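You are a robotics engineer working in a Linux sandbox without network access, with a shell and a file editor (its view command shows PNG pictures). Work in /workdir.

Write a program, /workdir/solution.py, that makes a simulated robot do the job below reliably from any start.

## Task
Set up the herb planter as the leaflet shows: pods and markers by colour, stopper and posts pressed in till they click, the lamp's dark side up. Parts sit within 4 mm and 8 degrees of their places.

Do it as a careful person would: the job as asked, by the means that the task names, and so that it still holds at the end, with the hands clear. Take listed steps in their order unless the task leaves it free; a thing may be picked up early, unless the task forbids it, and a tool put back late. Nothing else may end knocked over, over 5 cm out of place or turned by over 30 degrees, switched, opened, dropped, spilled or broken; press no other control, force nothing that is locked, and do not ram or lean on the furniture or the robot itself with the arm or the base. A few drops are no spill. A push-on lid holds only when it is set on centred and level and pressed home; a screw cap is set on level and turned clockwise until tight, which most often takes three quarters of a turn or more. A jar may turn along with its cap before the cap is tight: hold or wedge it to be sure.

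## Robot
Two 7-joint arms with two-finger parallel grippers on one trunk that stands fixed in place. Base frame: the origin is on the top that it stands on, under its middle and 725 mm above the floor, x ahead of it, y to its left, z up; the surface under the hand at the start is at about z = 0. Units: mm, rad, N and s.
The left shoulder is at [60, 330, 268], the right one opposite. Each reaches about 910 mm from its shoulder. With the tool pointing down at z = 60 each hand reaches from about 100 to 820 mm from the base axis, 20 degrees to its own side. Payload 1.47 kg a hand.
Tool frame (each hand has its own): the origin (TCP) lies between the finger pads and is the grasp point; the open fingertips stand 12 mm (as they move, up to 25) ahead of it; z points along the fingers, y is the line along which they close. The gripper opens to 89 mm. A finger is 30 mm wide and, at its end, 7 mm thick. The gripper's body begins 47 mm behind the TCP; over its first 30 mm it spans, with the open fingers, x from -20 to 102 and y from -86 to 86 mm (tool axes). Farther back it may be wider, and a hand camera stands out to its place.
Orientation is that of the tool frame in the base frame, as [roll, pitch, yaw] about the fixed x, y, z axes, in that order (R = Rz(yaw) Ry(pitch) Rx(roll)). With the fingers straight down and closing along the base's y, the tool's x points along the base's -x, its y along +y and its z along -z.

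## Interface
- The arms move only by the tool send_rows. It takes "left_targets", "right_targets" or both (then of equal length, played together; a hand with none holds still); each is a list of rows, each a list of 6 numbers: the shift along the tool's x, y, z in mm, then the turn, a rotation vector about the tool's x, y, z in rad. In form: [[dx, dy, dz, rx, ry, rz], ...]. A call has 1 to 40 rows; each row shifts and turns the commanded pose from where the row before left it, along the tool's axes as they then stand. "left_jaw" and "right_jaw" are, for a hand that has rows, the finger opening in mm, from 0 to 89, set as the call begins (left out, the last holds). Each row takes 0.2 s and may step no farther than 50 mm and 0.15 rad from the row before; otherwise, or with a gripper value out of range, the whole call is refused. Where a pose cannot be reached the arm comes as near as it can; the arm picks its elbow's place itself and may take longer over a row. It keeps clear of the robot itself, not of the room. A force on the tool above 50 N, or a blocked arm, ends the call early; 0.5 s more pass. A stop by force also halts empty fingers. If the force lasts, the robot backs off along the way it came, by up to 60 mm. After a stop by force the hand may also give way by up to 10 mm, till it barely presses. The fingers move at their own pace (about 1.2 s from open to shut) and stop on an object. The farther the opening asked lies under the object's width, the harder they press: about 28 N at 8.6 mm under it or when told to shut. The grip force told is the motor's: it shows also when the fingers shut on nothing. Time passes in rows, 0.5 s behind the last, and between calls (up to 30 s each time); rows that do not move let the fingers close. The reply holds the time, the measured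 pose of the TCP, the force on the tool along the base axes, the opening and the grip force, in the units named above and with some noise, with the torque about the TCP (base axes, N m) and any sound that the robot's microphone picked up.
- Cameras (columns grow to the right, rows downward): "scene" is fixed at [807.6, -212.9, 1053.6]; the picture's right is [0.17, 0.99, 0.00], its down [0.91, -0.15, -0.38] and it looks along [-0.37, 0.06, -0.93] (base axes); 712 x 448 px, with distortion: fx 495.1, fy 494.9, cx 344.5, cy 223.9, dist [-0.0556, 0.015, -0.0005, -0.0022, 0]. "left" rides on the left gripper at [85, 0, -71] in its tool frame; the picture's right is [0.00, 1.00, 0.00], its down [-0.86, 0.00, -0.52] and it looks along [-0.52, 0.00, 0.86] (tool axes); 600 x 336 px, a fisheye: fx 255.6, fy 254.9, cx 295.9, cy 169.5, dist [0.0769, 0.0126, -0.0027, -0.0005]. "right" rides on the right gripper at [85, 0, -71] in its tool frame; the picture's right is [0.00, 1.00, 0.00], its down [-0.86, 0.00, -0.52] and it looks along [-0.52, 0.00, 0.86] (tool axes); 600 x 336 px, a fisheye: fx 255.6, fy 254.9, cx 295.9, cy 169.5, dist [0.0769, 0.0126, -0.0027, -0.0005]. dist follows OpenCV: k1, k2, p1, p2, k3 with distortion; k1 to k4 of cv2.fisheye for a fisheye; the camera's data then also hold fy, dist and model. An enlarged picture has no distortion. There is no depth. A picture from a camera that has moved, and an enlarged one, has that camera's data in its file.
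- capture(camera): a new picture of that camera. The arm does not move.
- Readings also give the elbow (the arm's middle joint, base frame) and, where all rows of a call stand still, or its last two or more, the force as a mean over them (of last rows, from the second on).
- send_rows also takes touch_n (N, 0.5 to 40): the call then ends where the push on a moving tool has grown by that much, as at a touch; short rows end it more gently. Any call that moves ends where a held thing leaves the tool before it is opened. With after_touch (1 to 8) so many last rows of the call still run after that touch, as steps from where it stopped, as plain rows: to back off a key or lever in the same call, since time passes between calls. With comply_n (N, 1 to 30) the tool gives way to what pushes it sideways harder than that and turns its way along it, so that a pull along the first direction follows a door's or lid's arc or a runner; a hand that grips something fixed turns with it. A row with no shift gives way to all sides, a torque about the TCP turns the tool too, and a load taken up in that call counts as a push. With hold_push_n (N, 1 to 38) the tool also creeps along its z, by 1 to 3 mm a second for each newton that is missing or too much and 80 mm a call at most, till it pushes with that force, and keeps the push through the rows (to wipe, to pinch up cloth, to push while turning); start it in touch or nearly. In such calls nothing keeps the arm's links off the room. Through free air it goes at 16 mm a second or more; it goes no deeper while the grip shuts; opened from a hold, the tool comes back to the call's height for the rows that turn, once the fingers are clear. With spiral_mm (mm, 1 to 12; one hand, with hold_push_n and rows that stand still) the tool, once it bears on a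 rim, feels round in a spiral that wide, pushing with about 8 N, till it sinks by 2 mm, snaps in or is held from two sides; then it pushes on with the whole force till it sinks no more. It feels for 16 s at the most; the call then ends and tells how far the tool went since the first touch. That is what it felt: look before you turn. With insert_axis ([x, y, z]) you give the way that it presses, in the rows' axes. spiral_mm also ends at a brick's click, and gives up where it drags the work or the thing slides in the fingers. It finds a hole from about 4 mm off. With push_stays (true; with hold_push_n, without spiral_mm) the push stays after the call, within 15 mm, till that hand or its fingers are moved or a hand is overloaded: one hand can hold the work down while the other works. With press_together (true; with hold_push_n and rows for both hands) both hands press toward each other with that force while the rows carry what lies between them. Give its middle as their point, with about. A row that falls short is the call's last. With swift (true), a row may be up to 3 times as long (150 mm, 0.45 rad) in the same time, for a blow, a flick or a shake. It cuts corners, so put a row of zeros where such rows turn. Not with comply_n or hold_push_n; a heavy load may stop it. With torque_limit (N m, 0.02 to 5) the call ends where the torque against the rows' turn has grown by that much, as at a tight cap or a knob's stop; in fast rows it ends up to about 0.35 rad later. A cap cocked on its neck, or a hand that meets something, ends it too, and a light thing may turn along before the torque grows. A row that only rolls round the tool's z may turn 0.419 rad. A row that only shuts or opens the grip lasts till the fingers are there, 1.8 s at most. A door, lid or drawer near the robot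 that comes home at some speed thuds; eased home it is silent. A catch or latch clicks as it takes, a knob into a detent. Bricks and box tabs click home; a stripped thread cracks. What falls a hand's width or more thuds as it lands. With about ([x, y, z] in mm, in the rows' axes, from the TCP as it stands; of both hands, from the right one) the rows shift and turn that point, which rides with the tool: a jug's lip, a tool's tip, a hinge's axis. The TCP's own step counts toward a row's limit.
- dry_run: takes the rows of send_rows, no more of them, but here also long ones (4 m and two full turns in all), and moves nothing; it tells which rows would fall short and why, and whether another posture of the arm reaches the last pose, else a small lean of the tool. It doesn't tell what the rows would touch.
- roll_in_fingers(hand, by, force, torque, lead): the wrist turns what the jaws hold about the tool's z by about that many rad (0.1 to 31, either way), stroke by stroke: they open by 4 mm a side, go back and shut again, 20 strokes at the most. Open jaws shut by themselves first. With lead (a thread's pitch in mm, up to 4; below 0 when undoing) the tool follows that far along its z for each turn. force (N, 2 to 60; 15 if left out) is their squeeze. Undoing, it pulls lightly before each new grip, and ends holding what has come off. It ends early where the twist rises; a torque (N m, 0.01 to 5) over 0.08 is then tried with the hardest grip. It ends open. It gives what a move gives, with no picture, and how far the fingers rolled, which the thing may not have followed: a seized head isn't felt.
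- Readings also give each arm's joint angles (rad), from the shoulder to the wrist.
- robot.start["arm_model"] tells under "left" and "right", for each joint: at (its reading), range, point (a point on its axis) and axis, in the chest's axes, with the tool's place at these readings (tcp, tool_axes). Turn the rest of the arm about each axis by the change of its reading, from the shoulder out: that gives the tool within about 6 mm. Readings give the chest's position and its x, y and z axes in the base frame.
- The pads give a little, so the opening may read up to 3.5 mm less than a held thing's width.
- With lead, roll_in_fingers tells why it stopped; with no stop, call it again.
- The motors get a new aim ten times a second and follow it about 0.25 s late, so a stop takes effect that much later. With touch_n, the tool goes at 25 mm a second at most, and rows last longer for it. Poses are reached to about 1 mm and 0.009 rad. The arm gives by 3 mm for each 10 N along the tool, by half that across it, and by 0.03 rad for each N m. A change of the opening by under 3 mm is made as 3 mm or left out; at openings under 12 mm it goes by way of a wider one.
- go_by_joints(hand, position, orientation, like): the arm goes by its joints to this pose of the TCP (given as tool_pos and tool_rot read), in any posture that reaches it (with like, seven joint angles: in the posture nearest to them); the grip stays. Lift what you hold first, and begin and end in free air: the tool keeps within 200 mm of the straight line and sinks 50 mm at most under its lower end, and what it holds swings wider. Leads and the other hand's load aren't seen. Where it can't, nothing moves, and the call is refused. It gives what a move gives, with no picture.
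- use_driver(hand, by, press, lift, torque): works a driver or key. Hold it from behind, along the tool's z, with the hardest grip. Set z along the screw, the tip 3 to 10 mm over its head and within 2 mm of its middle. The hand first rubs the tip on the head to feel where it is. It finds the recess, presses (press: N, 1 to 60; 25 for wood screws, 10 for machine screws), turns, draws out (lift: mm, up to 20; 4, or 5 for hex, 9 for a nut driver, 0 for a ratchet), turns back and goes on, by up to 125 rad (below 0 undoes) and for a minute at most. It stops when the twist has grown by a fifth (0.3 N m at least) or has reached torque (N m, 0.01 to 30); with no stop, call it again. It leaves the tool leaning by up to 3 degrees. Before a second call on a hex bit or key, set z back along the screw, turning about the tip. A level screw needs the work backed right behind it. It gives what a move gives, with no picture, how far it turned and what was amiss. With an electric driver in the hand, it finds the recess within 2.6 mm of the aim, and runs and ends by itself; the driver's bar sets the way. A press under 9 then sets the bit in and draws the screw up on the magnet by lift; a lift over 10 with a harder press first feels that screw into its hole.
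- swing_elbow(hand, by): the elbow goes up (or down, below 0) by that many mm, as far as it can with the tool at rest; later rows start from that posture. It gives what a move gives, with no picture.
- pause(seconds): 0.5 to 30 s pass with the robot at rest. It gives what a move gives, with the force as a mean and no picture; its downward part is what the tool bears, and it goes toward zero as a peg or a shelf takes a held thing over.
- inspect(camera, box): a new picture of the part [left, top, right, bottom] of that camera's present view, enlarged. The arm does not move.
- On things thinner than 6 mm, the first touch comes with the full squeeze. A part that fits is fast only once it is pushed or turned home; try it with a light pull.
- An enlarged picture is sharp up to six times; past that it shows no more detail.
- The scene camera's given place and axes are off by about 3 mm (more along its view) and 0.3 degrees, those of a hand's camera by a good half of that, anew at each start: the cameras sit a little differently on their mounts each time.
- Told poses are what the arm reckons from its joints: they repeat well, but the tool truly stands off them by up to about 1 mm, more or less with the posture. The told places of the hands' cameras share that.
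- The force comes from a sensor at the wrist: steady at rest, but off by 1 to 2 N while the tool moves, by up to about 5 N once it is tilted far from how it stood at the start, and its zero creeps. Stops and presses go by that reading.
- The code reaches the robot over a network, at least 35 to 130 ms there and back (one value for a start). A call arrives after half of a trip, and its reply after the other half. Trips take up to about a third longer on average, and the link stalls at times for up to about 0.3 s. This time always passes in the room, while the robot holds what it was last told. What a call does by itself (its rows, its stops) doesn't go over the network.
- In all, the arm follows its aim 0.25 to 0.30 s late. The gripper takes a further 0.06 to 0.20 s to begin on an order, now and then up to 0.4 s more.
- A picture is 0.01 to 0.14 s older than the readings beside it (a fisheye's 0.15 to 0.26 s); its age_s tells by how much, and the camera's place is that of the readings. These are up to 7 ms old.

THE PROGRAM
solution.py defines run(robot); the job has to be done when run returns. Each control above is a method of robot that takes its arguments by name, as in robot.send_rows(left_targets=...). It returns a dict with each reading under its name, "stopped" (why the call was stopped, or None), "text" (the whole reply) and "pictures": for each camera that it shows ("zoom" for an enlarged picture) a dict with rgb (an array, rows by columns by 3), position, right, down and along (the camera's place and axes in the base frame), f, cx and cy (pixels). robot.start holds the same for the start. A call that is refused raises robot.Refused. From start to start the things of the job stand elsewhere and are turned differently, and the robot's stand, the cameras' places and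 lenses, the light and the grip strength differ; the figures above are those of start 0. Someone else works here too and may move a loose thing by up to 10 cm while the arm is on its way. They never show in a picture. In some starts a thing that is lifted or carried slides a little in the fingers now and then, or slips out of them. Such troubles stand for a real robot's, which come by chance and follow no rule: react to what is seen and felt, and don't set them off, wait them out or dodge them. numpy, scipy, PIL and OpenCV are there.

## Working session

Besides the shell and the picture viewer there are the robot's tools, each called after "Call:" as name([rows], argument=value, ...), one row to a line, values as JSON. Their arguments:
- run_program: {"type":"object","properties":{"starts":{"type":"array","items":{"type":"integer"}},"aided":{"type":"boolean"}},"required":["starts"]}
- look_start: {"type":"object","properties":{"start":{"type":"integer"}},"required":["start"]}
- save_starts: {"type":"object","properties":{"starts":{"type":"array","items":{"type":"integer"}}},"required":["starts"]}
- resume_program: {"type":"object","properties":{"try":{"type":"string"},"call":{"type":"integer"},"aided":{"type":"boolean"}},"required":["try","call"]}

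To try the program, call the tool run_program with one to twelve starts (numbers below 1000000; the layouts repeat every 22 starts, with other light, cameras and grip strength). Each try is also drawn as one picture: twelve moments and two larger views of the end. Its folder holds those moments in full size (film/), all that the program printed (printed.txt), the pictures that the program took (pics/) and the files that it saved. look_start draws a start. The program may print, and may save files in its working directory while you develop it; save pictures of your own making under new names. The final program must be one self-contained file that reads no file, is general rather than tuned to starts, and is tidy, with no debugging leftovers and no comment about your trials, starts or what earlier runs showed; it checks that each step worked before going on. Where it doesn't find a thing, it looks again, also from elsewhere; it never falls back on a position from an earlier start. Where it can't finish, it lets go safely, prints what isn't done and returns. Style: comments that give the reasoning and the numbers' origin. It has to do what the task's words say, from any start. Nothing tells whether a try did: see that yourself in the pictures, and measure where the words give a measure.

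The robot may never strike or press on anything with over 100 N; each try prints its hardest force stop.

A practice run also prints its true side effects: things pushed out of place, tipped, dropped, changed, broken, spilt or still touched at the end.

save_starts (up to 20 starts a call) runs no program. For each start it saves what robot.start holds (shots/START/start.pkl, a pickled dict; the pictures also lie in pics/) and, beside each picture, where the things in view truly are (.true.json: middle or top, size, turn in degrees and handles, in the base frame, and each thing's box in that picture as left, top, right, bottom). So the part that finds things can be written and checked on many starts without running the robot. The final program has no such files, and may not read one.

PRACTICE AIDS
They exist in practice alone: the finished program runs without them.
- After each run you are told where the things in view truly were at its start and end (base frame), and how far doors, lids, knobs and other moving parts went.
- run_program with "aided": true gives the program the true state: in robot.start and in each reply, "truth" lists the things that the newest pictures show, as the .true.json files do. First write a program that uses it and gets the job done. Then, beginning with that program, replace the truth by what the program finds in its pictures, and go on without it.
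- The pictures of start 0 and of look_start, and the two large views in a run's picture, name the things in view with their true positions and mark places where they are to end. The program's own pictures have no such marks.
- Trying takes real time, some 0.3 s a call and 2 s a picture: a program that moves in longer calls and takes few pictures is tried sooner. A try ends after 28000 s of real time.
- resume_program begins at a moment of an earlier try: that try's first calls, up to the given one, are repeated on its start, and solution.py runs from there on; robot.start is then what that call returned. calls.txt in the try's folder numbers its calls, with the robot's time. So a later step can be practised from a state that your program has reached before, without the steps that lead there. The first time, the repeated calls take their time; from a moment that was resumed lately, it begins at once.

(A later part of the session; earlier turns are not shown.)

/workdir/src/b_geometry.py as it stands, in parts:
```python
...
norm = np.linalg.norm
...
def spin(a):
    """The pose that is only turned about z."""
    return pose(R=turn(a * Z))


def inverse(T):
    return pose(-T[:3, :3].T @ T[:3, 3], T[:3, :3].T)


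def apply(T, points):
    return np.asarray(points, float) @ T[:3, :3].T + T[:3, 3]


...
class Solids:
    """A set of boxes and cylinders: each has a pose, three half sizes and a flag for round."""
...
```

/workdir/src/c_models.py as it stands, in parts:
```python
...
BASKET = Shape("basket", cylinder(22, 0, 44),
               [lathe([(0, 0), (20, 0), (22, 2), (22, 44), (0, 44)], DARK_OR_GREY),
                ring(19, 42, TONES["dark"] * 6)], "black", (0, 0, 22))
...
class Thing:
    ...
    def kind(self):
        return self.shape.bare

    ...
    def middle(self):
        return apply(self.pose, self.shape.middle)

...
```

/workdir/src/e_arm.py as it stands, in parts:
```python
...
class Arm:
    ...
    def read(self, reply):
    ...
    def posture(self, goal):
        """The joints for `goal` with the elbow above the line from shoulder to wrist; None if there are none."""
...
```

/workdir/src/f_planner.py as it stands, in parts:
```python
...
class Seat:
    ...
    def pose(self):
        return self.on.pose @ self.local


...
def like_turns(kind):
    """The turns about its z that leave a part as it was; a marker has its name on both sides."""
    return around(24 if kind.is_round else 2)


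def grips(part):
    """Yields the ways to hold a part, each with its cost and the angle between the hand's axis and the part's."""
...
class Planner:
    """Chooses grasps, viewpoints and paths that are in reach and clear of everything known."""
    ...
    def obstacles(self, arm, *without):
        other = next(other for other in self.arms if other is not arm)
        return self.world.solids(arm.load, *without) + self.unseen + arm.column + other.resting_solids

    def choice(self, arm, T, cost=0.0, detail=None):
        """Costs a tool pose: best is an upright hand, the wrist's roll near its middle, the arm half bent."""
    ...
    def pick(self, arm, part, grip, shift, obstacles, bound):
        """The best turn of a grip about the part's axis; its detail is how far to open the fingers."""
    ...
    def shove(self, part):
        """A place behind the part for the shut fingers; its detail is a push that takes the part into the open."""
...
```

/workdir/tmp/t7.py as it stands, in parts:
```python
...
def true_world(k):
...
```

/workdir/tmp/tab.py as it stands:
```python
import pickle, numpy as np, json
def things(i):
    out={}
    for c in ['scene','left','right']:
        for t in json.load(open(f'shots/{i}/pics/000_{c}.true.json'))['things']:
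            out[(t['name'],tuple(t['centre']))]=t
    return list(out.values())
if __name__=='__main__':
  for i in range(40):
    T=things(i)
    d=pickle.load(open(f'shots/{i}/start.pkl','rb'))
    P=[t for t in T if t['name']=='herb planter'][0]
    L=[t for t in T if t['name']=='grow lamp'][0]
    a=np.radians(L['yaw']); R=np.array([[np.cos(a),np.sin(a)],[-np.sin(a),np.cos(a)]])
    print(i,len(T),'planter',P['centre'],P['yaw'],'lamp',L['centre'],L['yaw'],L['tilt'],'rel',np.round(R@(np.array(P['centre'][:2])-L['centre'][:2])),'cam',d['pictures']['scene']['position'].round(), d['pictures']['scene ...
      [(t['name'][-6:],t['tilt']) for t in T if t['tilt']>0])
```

```bash
cd /workdir && cat tmp/t7.py; sed -n '/^class World/,$p' src/d_vision.py
```

```text
from lib import *
from tab import things
class R_: pass
def true_world(k):
    truth=things(k); d=pickle.load(open(f'shots/{k}/start.pkl','rb')); r=R_(); r.start=d
    arms=[Arm(r,s) for s in('left','right')]
    Lt=true_pose([t for t in truth if t['name']=='grow lamp'][0]); Pt=true_pose([t for t in truth if t['name']=='herb planter'][0])
    B=Thing(BOARD,Lt@pose([0,-85,-52]))
    try: F=pickle.load(open(f'tmp/fix{k}.pkl','rb'))
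    except FileNotFoundError:
        ov=View(undist(d['pictures']['scene']),np.eye(4),sum((a.solids(a.joints,a.tool) for a in arms),Solids()))
        L=find_around(LEAFLET,apply(B.pose,[0,220,0]),250,[B.pose[:3,:3]@turn(a*Z)@turn(LEAFLET_SLOPE*X) for a in np.arange(-.6,.61,.05)],ov,Solids())
        F=dict(leaflet=L.pose,table=apply(B.pose,[[-600,-180,0],[420,-180,0],[420,500,0],[-600,500,0]])); pickle.dump(F,open(f'tmp/fix{k}.pkl','wb'))
    W=World(Thing(PLANTER,Pt),B,Thing(LEAFLET,F['leaflet']),F['table'])
    for t in truth:
        if t['name']=='herb planter' or 'post' in t['name']: continue
        sh=shape_of(t['name']).with_holder; T=true_pose(t); c=np.array(t['centre'])
        if t['tilt']>0:
            u=apply(inverse(B.pose),c); o=np.abs(u[:2])-[340,150]; i=o.argmax(); out=B.pose[:3,i]*np.sign(u[i])
            R=turn(np.radians(t['tilt'])*np.cross(Z,out)); T=pose(c-R@sh.middle,R)
        W.parts.append(Thing(sh,T))
    W.parts+=[Thing(POST.with_holder,Lt@pose([u,30,-40])) for u in(-180,200)]
    for a in arms: a.aim=a.tool=a.rest; a.joints=a.posture(a.rest)
    return W,arms
if __name__=='__main__':
  for k in (map(int,sys.argv[1:]) if sys.argv[1:] else range(22)):
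    W,arms=true_world(k); P=Planner(W,arms); P.unseen=Solids(); t0=time.time(); out=[]
    def go(a,T,op):
        for o in arms:
            if o is not a and o.aim is not o.rest and T is not a.rest: go(o,o.rest,60)
        p=P.route(a,T,op)
        if p is None: out.append('NOROUTE'+('rest' if T is a.rest else 'load' if a.load else '')); print('   ',a.side,a.aim[:3,3],T[:3,3]); why(P,a,T,op)
        elif a.load and not a.keeps_posture(p[0][-1].joints,p[1]+p[2]): out.append('j')
        a.aim=a.tool=T; j=a.posture(T); a.joints=a.joints if j is None else j; a.opening=op
    for seat in leaflet_steps(W.planter,HERBS):
        c=[p for p in W.parts if p.kind is seat.kind and not p.seat]
        if not c: out.append('-'); continue
        p=min(c,key=lambda p:p.tilt+norm(p.middle-seat.pose[:3,3])/1000)
        for it in range(3):
            m=P.next_move(c,seat)
            if not m.arm: out.append(f'FAIL {p.kind.name} {apply(inverse(W.board.pose),p.middle).round()} t{p.tilt:.1f}'); break
            p,st,G,op=m.detail; w=G.width; a=m.arm; sh=P.way_out(p); go(a,backed(m.tool,STAND_OFF),op)
            g=G.tool
            if p.shape is not p.kind: W.empty_holders.append(Seat(p.kind,W.board,inverse(W.board.pose)@p.pose,20.))
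            p.shape=p.kind; a.load=p; a.load_pose=inverse(g); a.aim=shifted(m.tool,sh+35*Z); a.opening=w; a.joints=a.follow(a.joints,a.aim)
            pl=P.place(a,Grip(g,w),st,P.obstacles(a))
            go(a,shifted(pl.tool,(st.depth-pl.detail[2,3]+OVER_SEAT)*Z),w); a.load=None; a.aim=backed(pl.tool,STAND_OFF); a.joints=a.follow(a.joints,a.aim); p.pose=st.pose
            l=[int(round(np.degrees(angle(T[:3,2],-Z)))) for T in(m.tool,pl.tool)]
            out.append(a.side[0].upper()+(f'[{p.kind.name[-6:]} {m.cost:.1f} {l[0]}/{l[1]}'+(' stage' if st is not seat else '')+(' shift' if sh.any() else '')+']' if m.cost>2.2 or max(l)>30 or sh.any() else ''))
            if st is seat: break
        p.pose=seat.pose; p.seat=seat; p.shape=p.kind
    print(k,' '.join(out),round(time.time()-t0,1),flush=True)
class World:
    """What is known to stand on the table."""

    def __init__(self, planter, board, leaflet, table_outline):
        self.planter, self.board, self.leaflet, self.table_outline = planter, board, leaflet, table_outline
        self.parts, self.empty_holders = [], []
        self.vanished = []  # parts that were not where they should have been
        self.dropped = set()  # kinds of which one has left the fingers, and may now lie anywhere

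    def solids(self, *without):
        things = [self.planter, self.leaflet, *self.parts]
        holders = sum((seat.kind.holder.moved(seat.pose) for seat in self.empty_holders), MAST)
        return sum((thing.solids for thing in things if thing not in without), holders)

    def missing(self, kind):
        return KIT[kind] - sum(part.kind is kind for part in self.parts)

    def forget(self, part):
        self.parts.remove(part)
        self.vanished.append(part)

    def move_planter(self, T):
        self.planter.pose = T
        for part in self.parts:
            if part.seat:
                part.pose = part.seat.pose

    def on_table(self, points, margin):
        corners = self.table_outline
        inward = unit(np.cross(Z, np.roll(corners, -1, 0) - corners))
        return (points @ inward.T - (corners * inward).sum(1)).min(1) > margin

    def in_work_area(self, points, margin):
        """The parts are laid out on and beside the board, and may be moved by 100 mm or roll a little."""
        return self.on_table(points, margin) & (self.board.margin(points) > margin - 230)

    def work_area(self):
        """Points 30 mm apart, just above the board and the table round it."""
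        places = np.array(list(itertools.product(range(0, 1001, 30), range(-900, 901, 30), [30.0])))
        return places[self.in_work_area(places, -30)]

    def places(self, kind, view, pixels, height):
        """The points that the pixels show, if they lie at this height above whatever a part can rest on."""
        places = view.at_height(pixels, height)
        for support in [self.board] + [self.planter] * (kind in self.dropped):
            higher = view.at_height(pixels, height + support.pose[2, 3] + support.shape.size[2])
            places = np.where(support.margin(higher)[:, None] > 0, higher, places)
        return places

    def guesses(self, shape, R, view, pixels, others, level=True):
        """For each turn of R about the vertical, the best of the places where the pixels could show the shape."""
        height = shape.spot @ R[2] - (shape.points @ R[2]).min()
        if shape is not shape.bare:
            places = view.at_height(pixels, BOARD_TOP + height)
        elif level:
            places = self.places(shape, view, pixels, height)
        else:
            places = view.at_height(pixels, height)
            places = places[np.abs(self.board.margin(places) + 15) < 25]
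        if len(places) == 0:
            return []
        middle = places[np.argmin(norm(places - places.mean(0), axis=1))]
        return [best_shift(shape, pose(middle - R @ shape.spot, R), places - middle, [view], others)
                for R in turns_about_z(shape, R, np.pi if R[2, 2] > 0.99 else 2 * np.pi)]

    def standing(self, kind, views, pixels, others):
        shape = kind.with_holder
        return best_fit(shape, self.guesses(shape, np.eye(3), views[0], pixels, others), views, others, STANDING)

    def anyhow(self, kind, views, pixels, others):
        """The best reading of some pixels of the first view as a part that stands, leans or lies."""
        standing = self.standing(kind, views, pixels, others)
        if not kind.is_squat and kind not in self.dropped:  # any long edge would pass for a lying post
            return standing
        tilts = (0, np.pi / 2, np.pi) if kind.is_squat else (0,) if kind is LAMP else (np.pi / 2,)
        guesses = [guess for tilt in tilts for guess in self.guesses(kind, turn(tilt * X), views[0], pixels, others)]
        if kind.is_squat:  # half on the board, half on the table
            guesses += self.guesses(kind, turn(0.38 * X), views[0], pixels, others, level=False)
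        loose = best_fit(kind, guesses, views, others, LOOSE, 10)
        if kind.is_round:
            loose = either_end_first(loose, views, others)
        nearly_standing = loose.tilt < 0.15 and abs(loose.middle[2] - standing.middle[2]) < 4
        return standing if standing.merit > loose.merit - (20 if nearly_standing else 4) else loose

    def unexplained(self, kind, view, pixels, others):
        """Those of the pixels that lie where the part can be, and do not show a known thing."""
        places = self.places(kind, view, pixels, kind.spot[2] - kind.with_holder.points[:, 2].min())
        keep = self.on_table(places, -30) if kind in self.dropped else self.in_work_area(places, -30)
        keep[keep] = ~(others + view.robot_solids).hide(places[keep], view.eye, shrink=-3.0)
        return pixels[keep]

    def patches(self, kind, views):
        """The patches in a part's colour, each from a view that shows it well; large ones are cut up."""
        for view in views:
            for pixels in blobs(view, view.mask(kind.colour), kind.grain):
                pixels = self.unexplained(kind, view, pixels, self.solids())
                if len(pixels) < 6:
                    continue
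                places = view.at_height(pixels, BOARD_TOP + kind.spot[2]) - (kind.spot - kind.middle)
                central = view.border(places) >= np.max([other.border(places) for other in views], 0)
                cells = (places - places.min(0))[:, :2] // max(90, kind.size[0]) @ [1, 100]
                for cell in np.unique(cells[central]):
                    yield view, pixels[cells == cell]

    def plausible(self, part):
        """Enough of a found part has to show, its holder has to be on the board, and it has to have room."""
        core = apply(part.pose, 0.8 * part.kind.points + 0.2 * part.kind.middle)
        return (part.samples >= 24 + 12 * min(part.tilt, 1) and self.on_table(part.middle[None], -5)[0]
                and (part.shape is part.kind or self.board.margin(part.middle) > 0)
                and all(other.solids.clearance(core) > -1 for other in (self.planter, self.leaflet, *self.parts)))

    def search(self, views, disproved=()):
        """Adds the missing parts that the views show: first those that surely stand, then the others."""
        for read, enough in ((self.standing, SURE), (self.anyhow, LIKELY)):
            for kind in filter(self.missing, KIT):
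                found = [(read(kind, [view], pixels, self.solids()), view, pixels)
                         for view, pixels in self.patches(kind, views)]
                while found and self.missing(kind):
                    found.sort(key=lambda entry: entry[0].merit + 0.2 * entry[0].samples)  # half hidden ones last
                    part, view, pixels = found.pop()
                    seen_before = any(old.kind is kind and norm(old.middle - part.middle) < 10 for old in disproved)
                    if part.share > enough and not seen_before and self.plausible(part):
                        self.parts.append(part)
                        rest = self.unexplained(kind, view, pixels, self.solids())
                        if len(rest) >= 6:
                            found.append((read(kind, [view], rest, self.solids()), view, rest))

    def update(self, whole, tiles, held):
        """Follows the planter if it has moved, drops the parts that are gone and seeks the missing ones."""
        planter, others = self.planter, self.solids(self.planter)
        if Fit(PLANTER, planter.pose, tiles, others, UNMOVED).share < SURE:
            found = find_around(PLANTER, planter.pose[:3, 3], 130, turns_about_z(PLANTER), whole, Solids())
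            if found.merit > Fit(PLANTER, planter.pose, [whole], Solids(), UNMOVED).merit + 5:
                self.move_planter(found.pose)
        for part in [part for part in self.parts if not part.seat and part not in held]:
            found = Fit(part.shape, part.pose, tiles, self.solids(part), UNMOVED)
            if found.samples >= 24 and found.share < LIKELY:
                self.parts.remove(part)
        self.search(tiles, disproved=self.vanished)


def find_world(view):
    """The planter, the board under it, the leaflet behind that, and the table's outline; None if unsure."""
    planter = find_planter(view)
    if planter is None or planter.share < LIKELY:
        return None
    board = find_around(BOARD, planter.middle * [1, 1, 0], 200, turns_about_z(BOARD, span=np.pi), view, planter.solids)
    if board.pose[:3, 1] @ board.middle > 0:
        board.pose = board.pose @ spin(np.pi)  # its y now points to the robot's side
    turns = [board.pose[:3, :3] @ turn(a * Z) @ turn(LEAFLET_SLOPE * X) for a in np.arange(-0.6, 0.61, 0.05)]
    leaflet = find_around(LEAFLET, apply(board.pose, [0, 220, 0]), 250, turns, view, planter.solids)
    wood = cv2.morphologyEx(view.mask("wood").astype(np.uint8), cv2.MORPH_OPEN, np.ones((5, 5), np.uint8))
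    contour = max(cv2.findContours(wood, cv2.RETR_EXTERNAL, cv2.CHAIN_APPROX_SIMPLE)[0], key=cv2.contourArea)
    hull = cv2.convexHull(view.at_height(contour[:, 0], 0)[:, :2].astype(np.float32))[:, 0]
    return World(planter, board, leaflet, np.c_[hull, np.zeros(len(hull))])


def read_leaflet(leaflet, view):
    """The herbs' colours, counted from the stopper, in the panel "from above" at the sheet's lower right."""
    panel = np.stack(np.meshgrid(np.arange(10, 200.0), np.arange(16, 81.0), [0.0]), -1)[:, :, 0]
    picture = view.colours(apply(leaflet.pose, panel))
    picture /= np.percentile(picture, 80, (0, 1))  # the paper is taken as white
    hue, saturation, brightness = cv2.split(cv2.cvtColor(picture, cv2.COLOR_RGB2HSV))
    along = {}
    for colour in ("blue", *HERBS):
        low, high = COLOURS[colour][0]
        shown = ((hue - low) % 360 < high - low) & (saturation > 0.15) & (brightness > 0.5)
        if shown.sum() < 60:  # each disc covers about 300 square mm
            return None
        along[colour] = np.median(panel[shown, 0])
    return sorted(HERBS, key=lambda herb: abs(along[herb] - along["blue"]))
```

```bash
cd /workdir && python3 - <<'E'
s=open('tmp/t7.py').read()
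s=s.replace("W,arms=true_world(k); P=Planner","""W,arms=true_world(k%22)
    if k>=22:
        V=true_world((k//22+k)%22)[0]; M=W.board.pose@inverse(V.board.pose); W.parts=V.parts; W.planter=V.planter
        for q in [W.planter,*W.parts]: q.pose=M@q.pose
    P=Planner""")
s=s.replace("f'FAIL {p.kind.name} {apply(inverse(W.board.pose),p.middle).round()} t","f'FAIL {p.kind.name} {p.middle.round()} {apply(inverse(W.board.pose),p.middle).round()} t")
open('tmp/t7.py','w').write(s)
E
A=$(python3 -c "print(*[22*5+i for i in range(22)], *[22*11+i for i in range(0,22,2)])"); B=$(python3 -c "print(*[22*8+i for i in range(22)], *[22*11+i for i in range(1,22,2)])")
(timeout 570 python3 tmp/t7.py $A > tmp/t7a.txt 2>&1 & timeout 570 python3 tmp/t7.py $B > tmp/t7b.txt 2>&1; wait); cat tmp/t7a.txt tmp/t7b.txt | grep -c "^[0-9]"; cat tmp/t7a.txt tmp/t7b.txt | grep "FAIL\|NOROUTE\|Error\|stage" | cut -c1-260
```

```text
66
114 R R R R[basket 3.1 15/75 stage] R R R R L L L L L L L R R R 17.0
128 L j L FAIL basket [927.  71.  22.] [-393.  117.   22.] t0.0 L L L L L L L L R R L L L L 19.6
260 L[basket 2.3 30/30] j L[basket 4.5 45/45] FAIL basket [937. 116.  22.] [-402.   71.   22.] t0.0 L L L L L L L L R R L L L L 14.0
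262 R R j R[basket 2.9 30/30 stage] j R[basket 3.1 30/60] R R R L L L L L L L R R R 14.3
192 R R R R[basket 3.1 15/75 stage] R R R R R L L L L L L R R R 19.3
194 j L[basket 4.7 45/45] j L[basket 4.5 45/45] FAIL basket [918. 120.  22.] [-383.   67.   22.] t0.0 L L L L L L L L R R L L L L 16.6
249 R R FAIL basket [301. -69.  22.] [-36. 197.  22.] t1.6 R R R R R L L L L L R R R 9.5
255 L FAIL basket [927. 147.  22.] [-390.   29.   22.] t0.0 FAIL basket [805.  -9.  21.] [-274.  190.   21.] t1.6 L L L L L L[dome 2.2 45/45] L L R R L L L L 16.2
```

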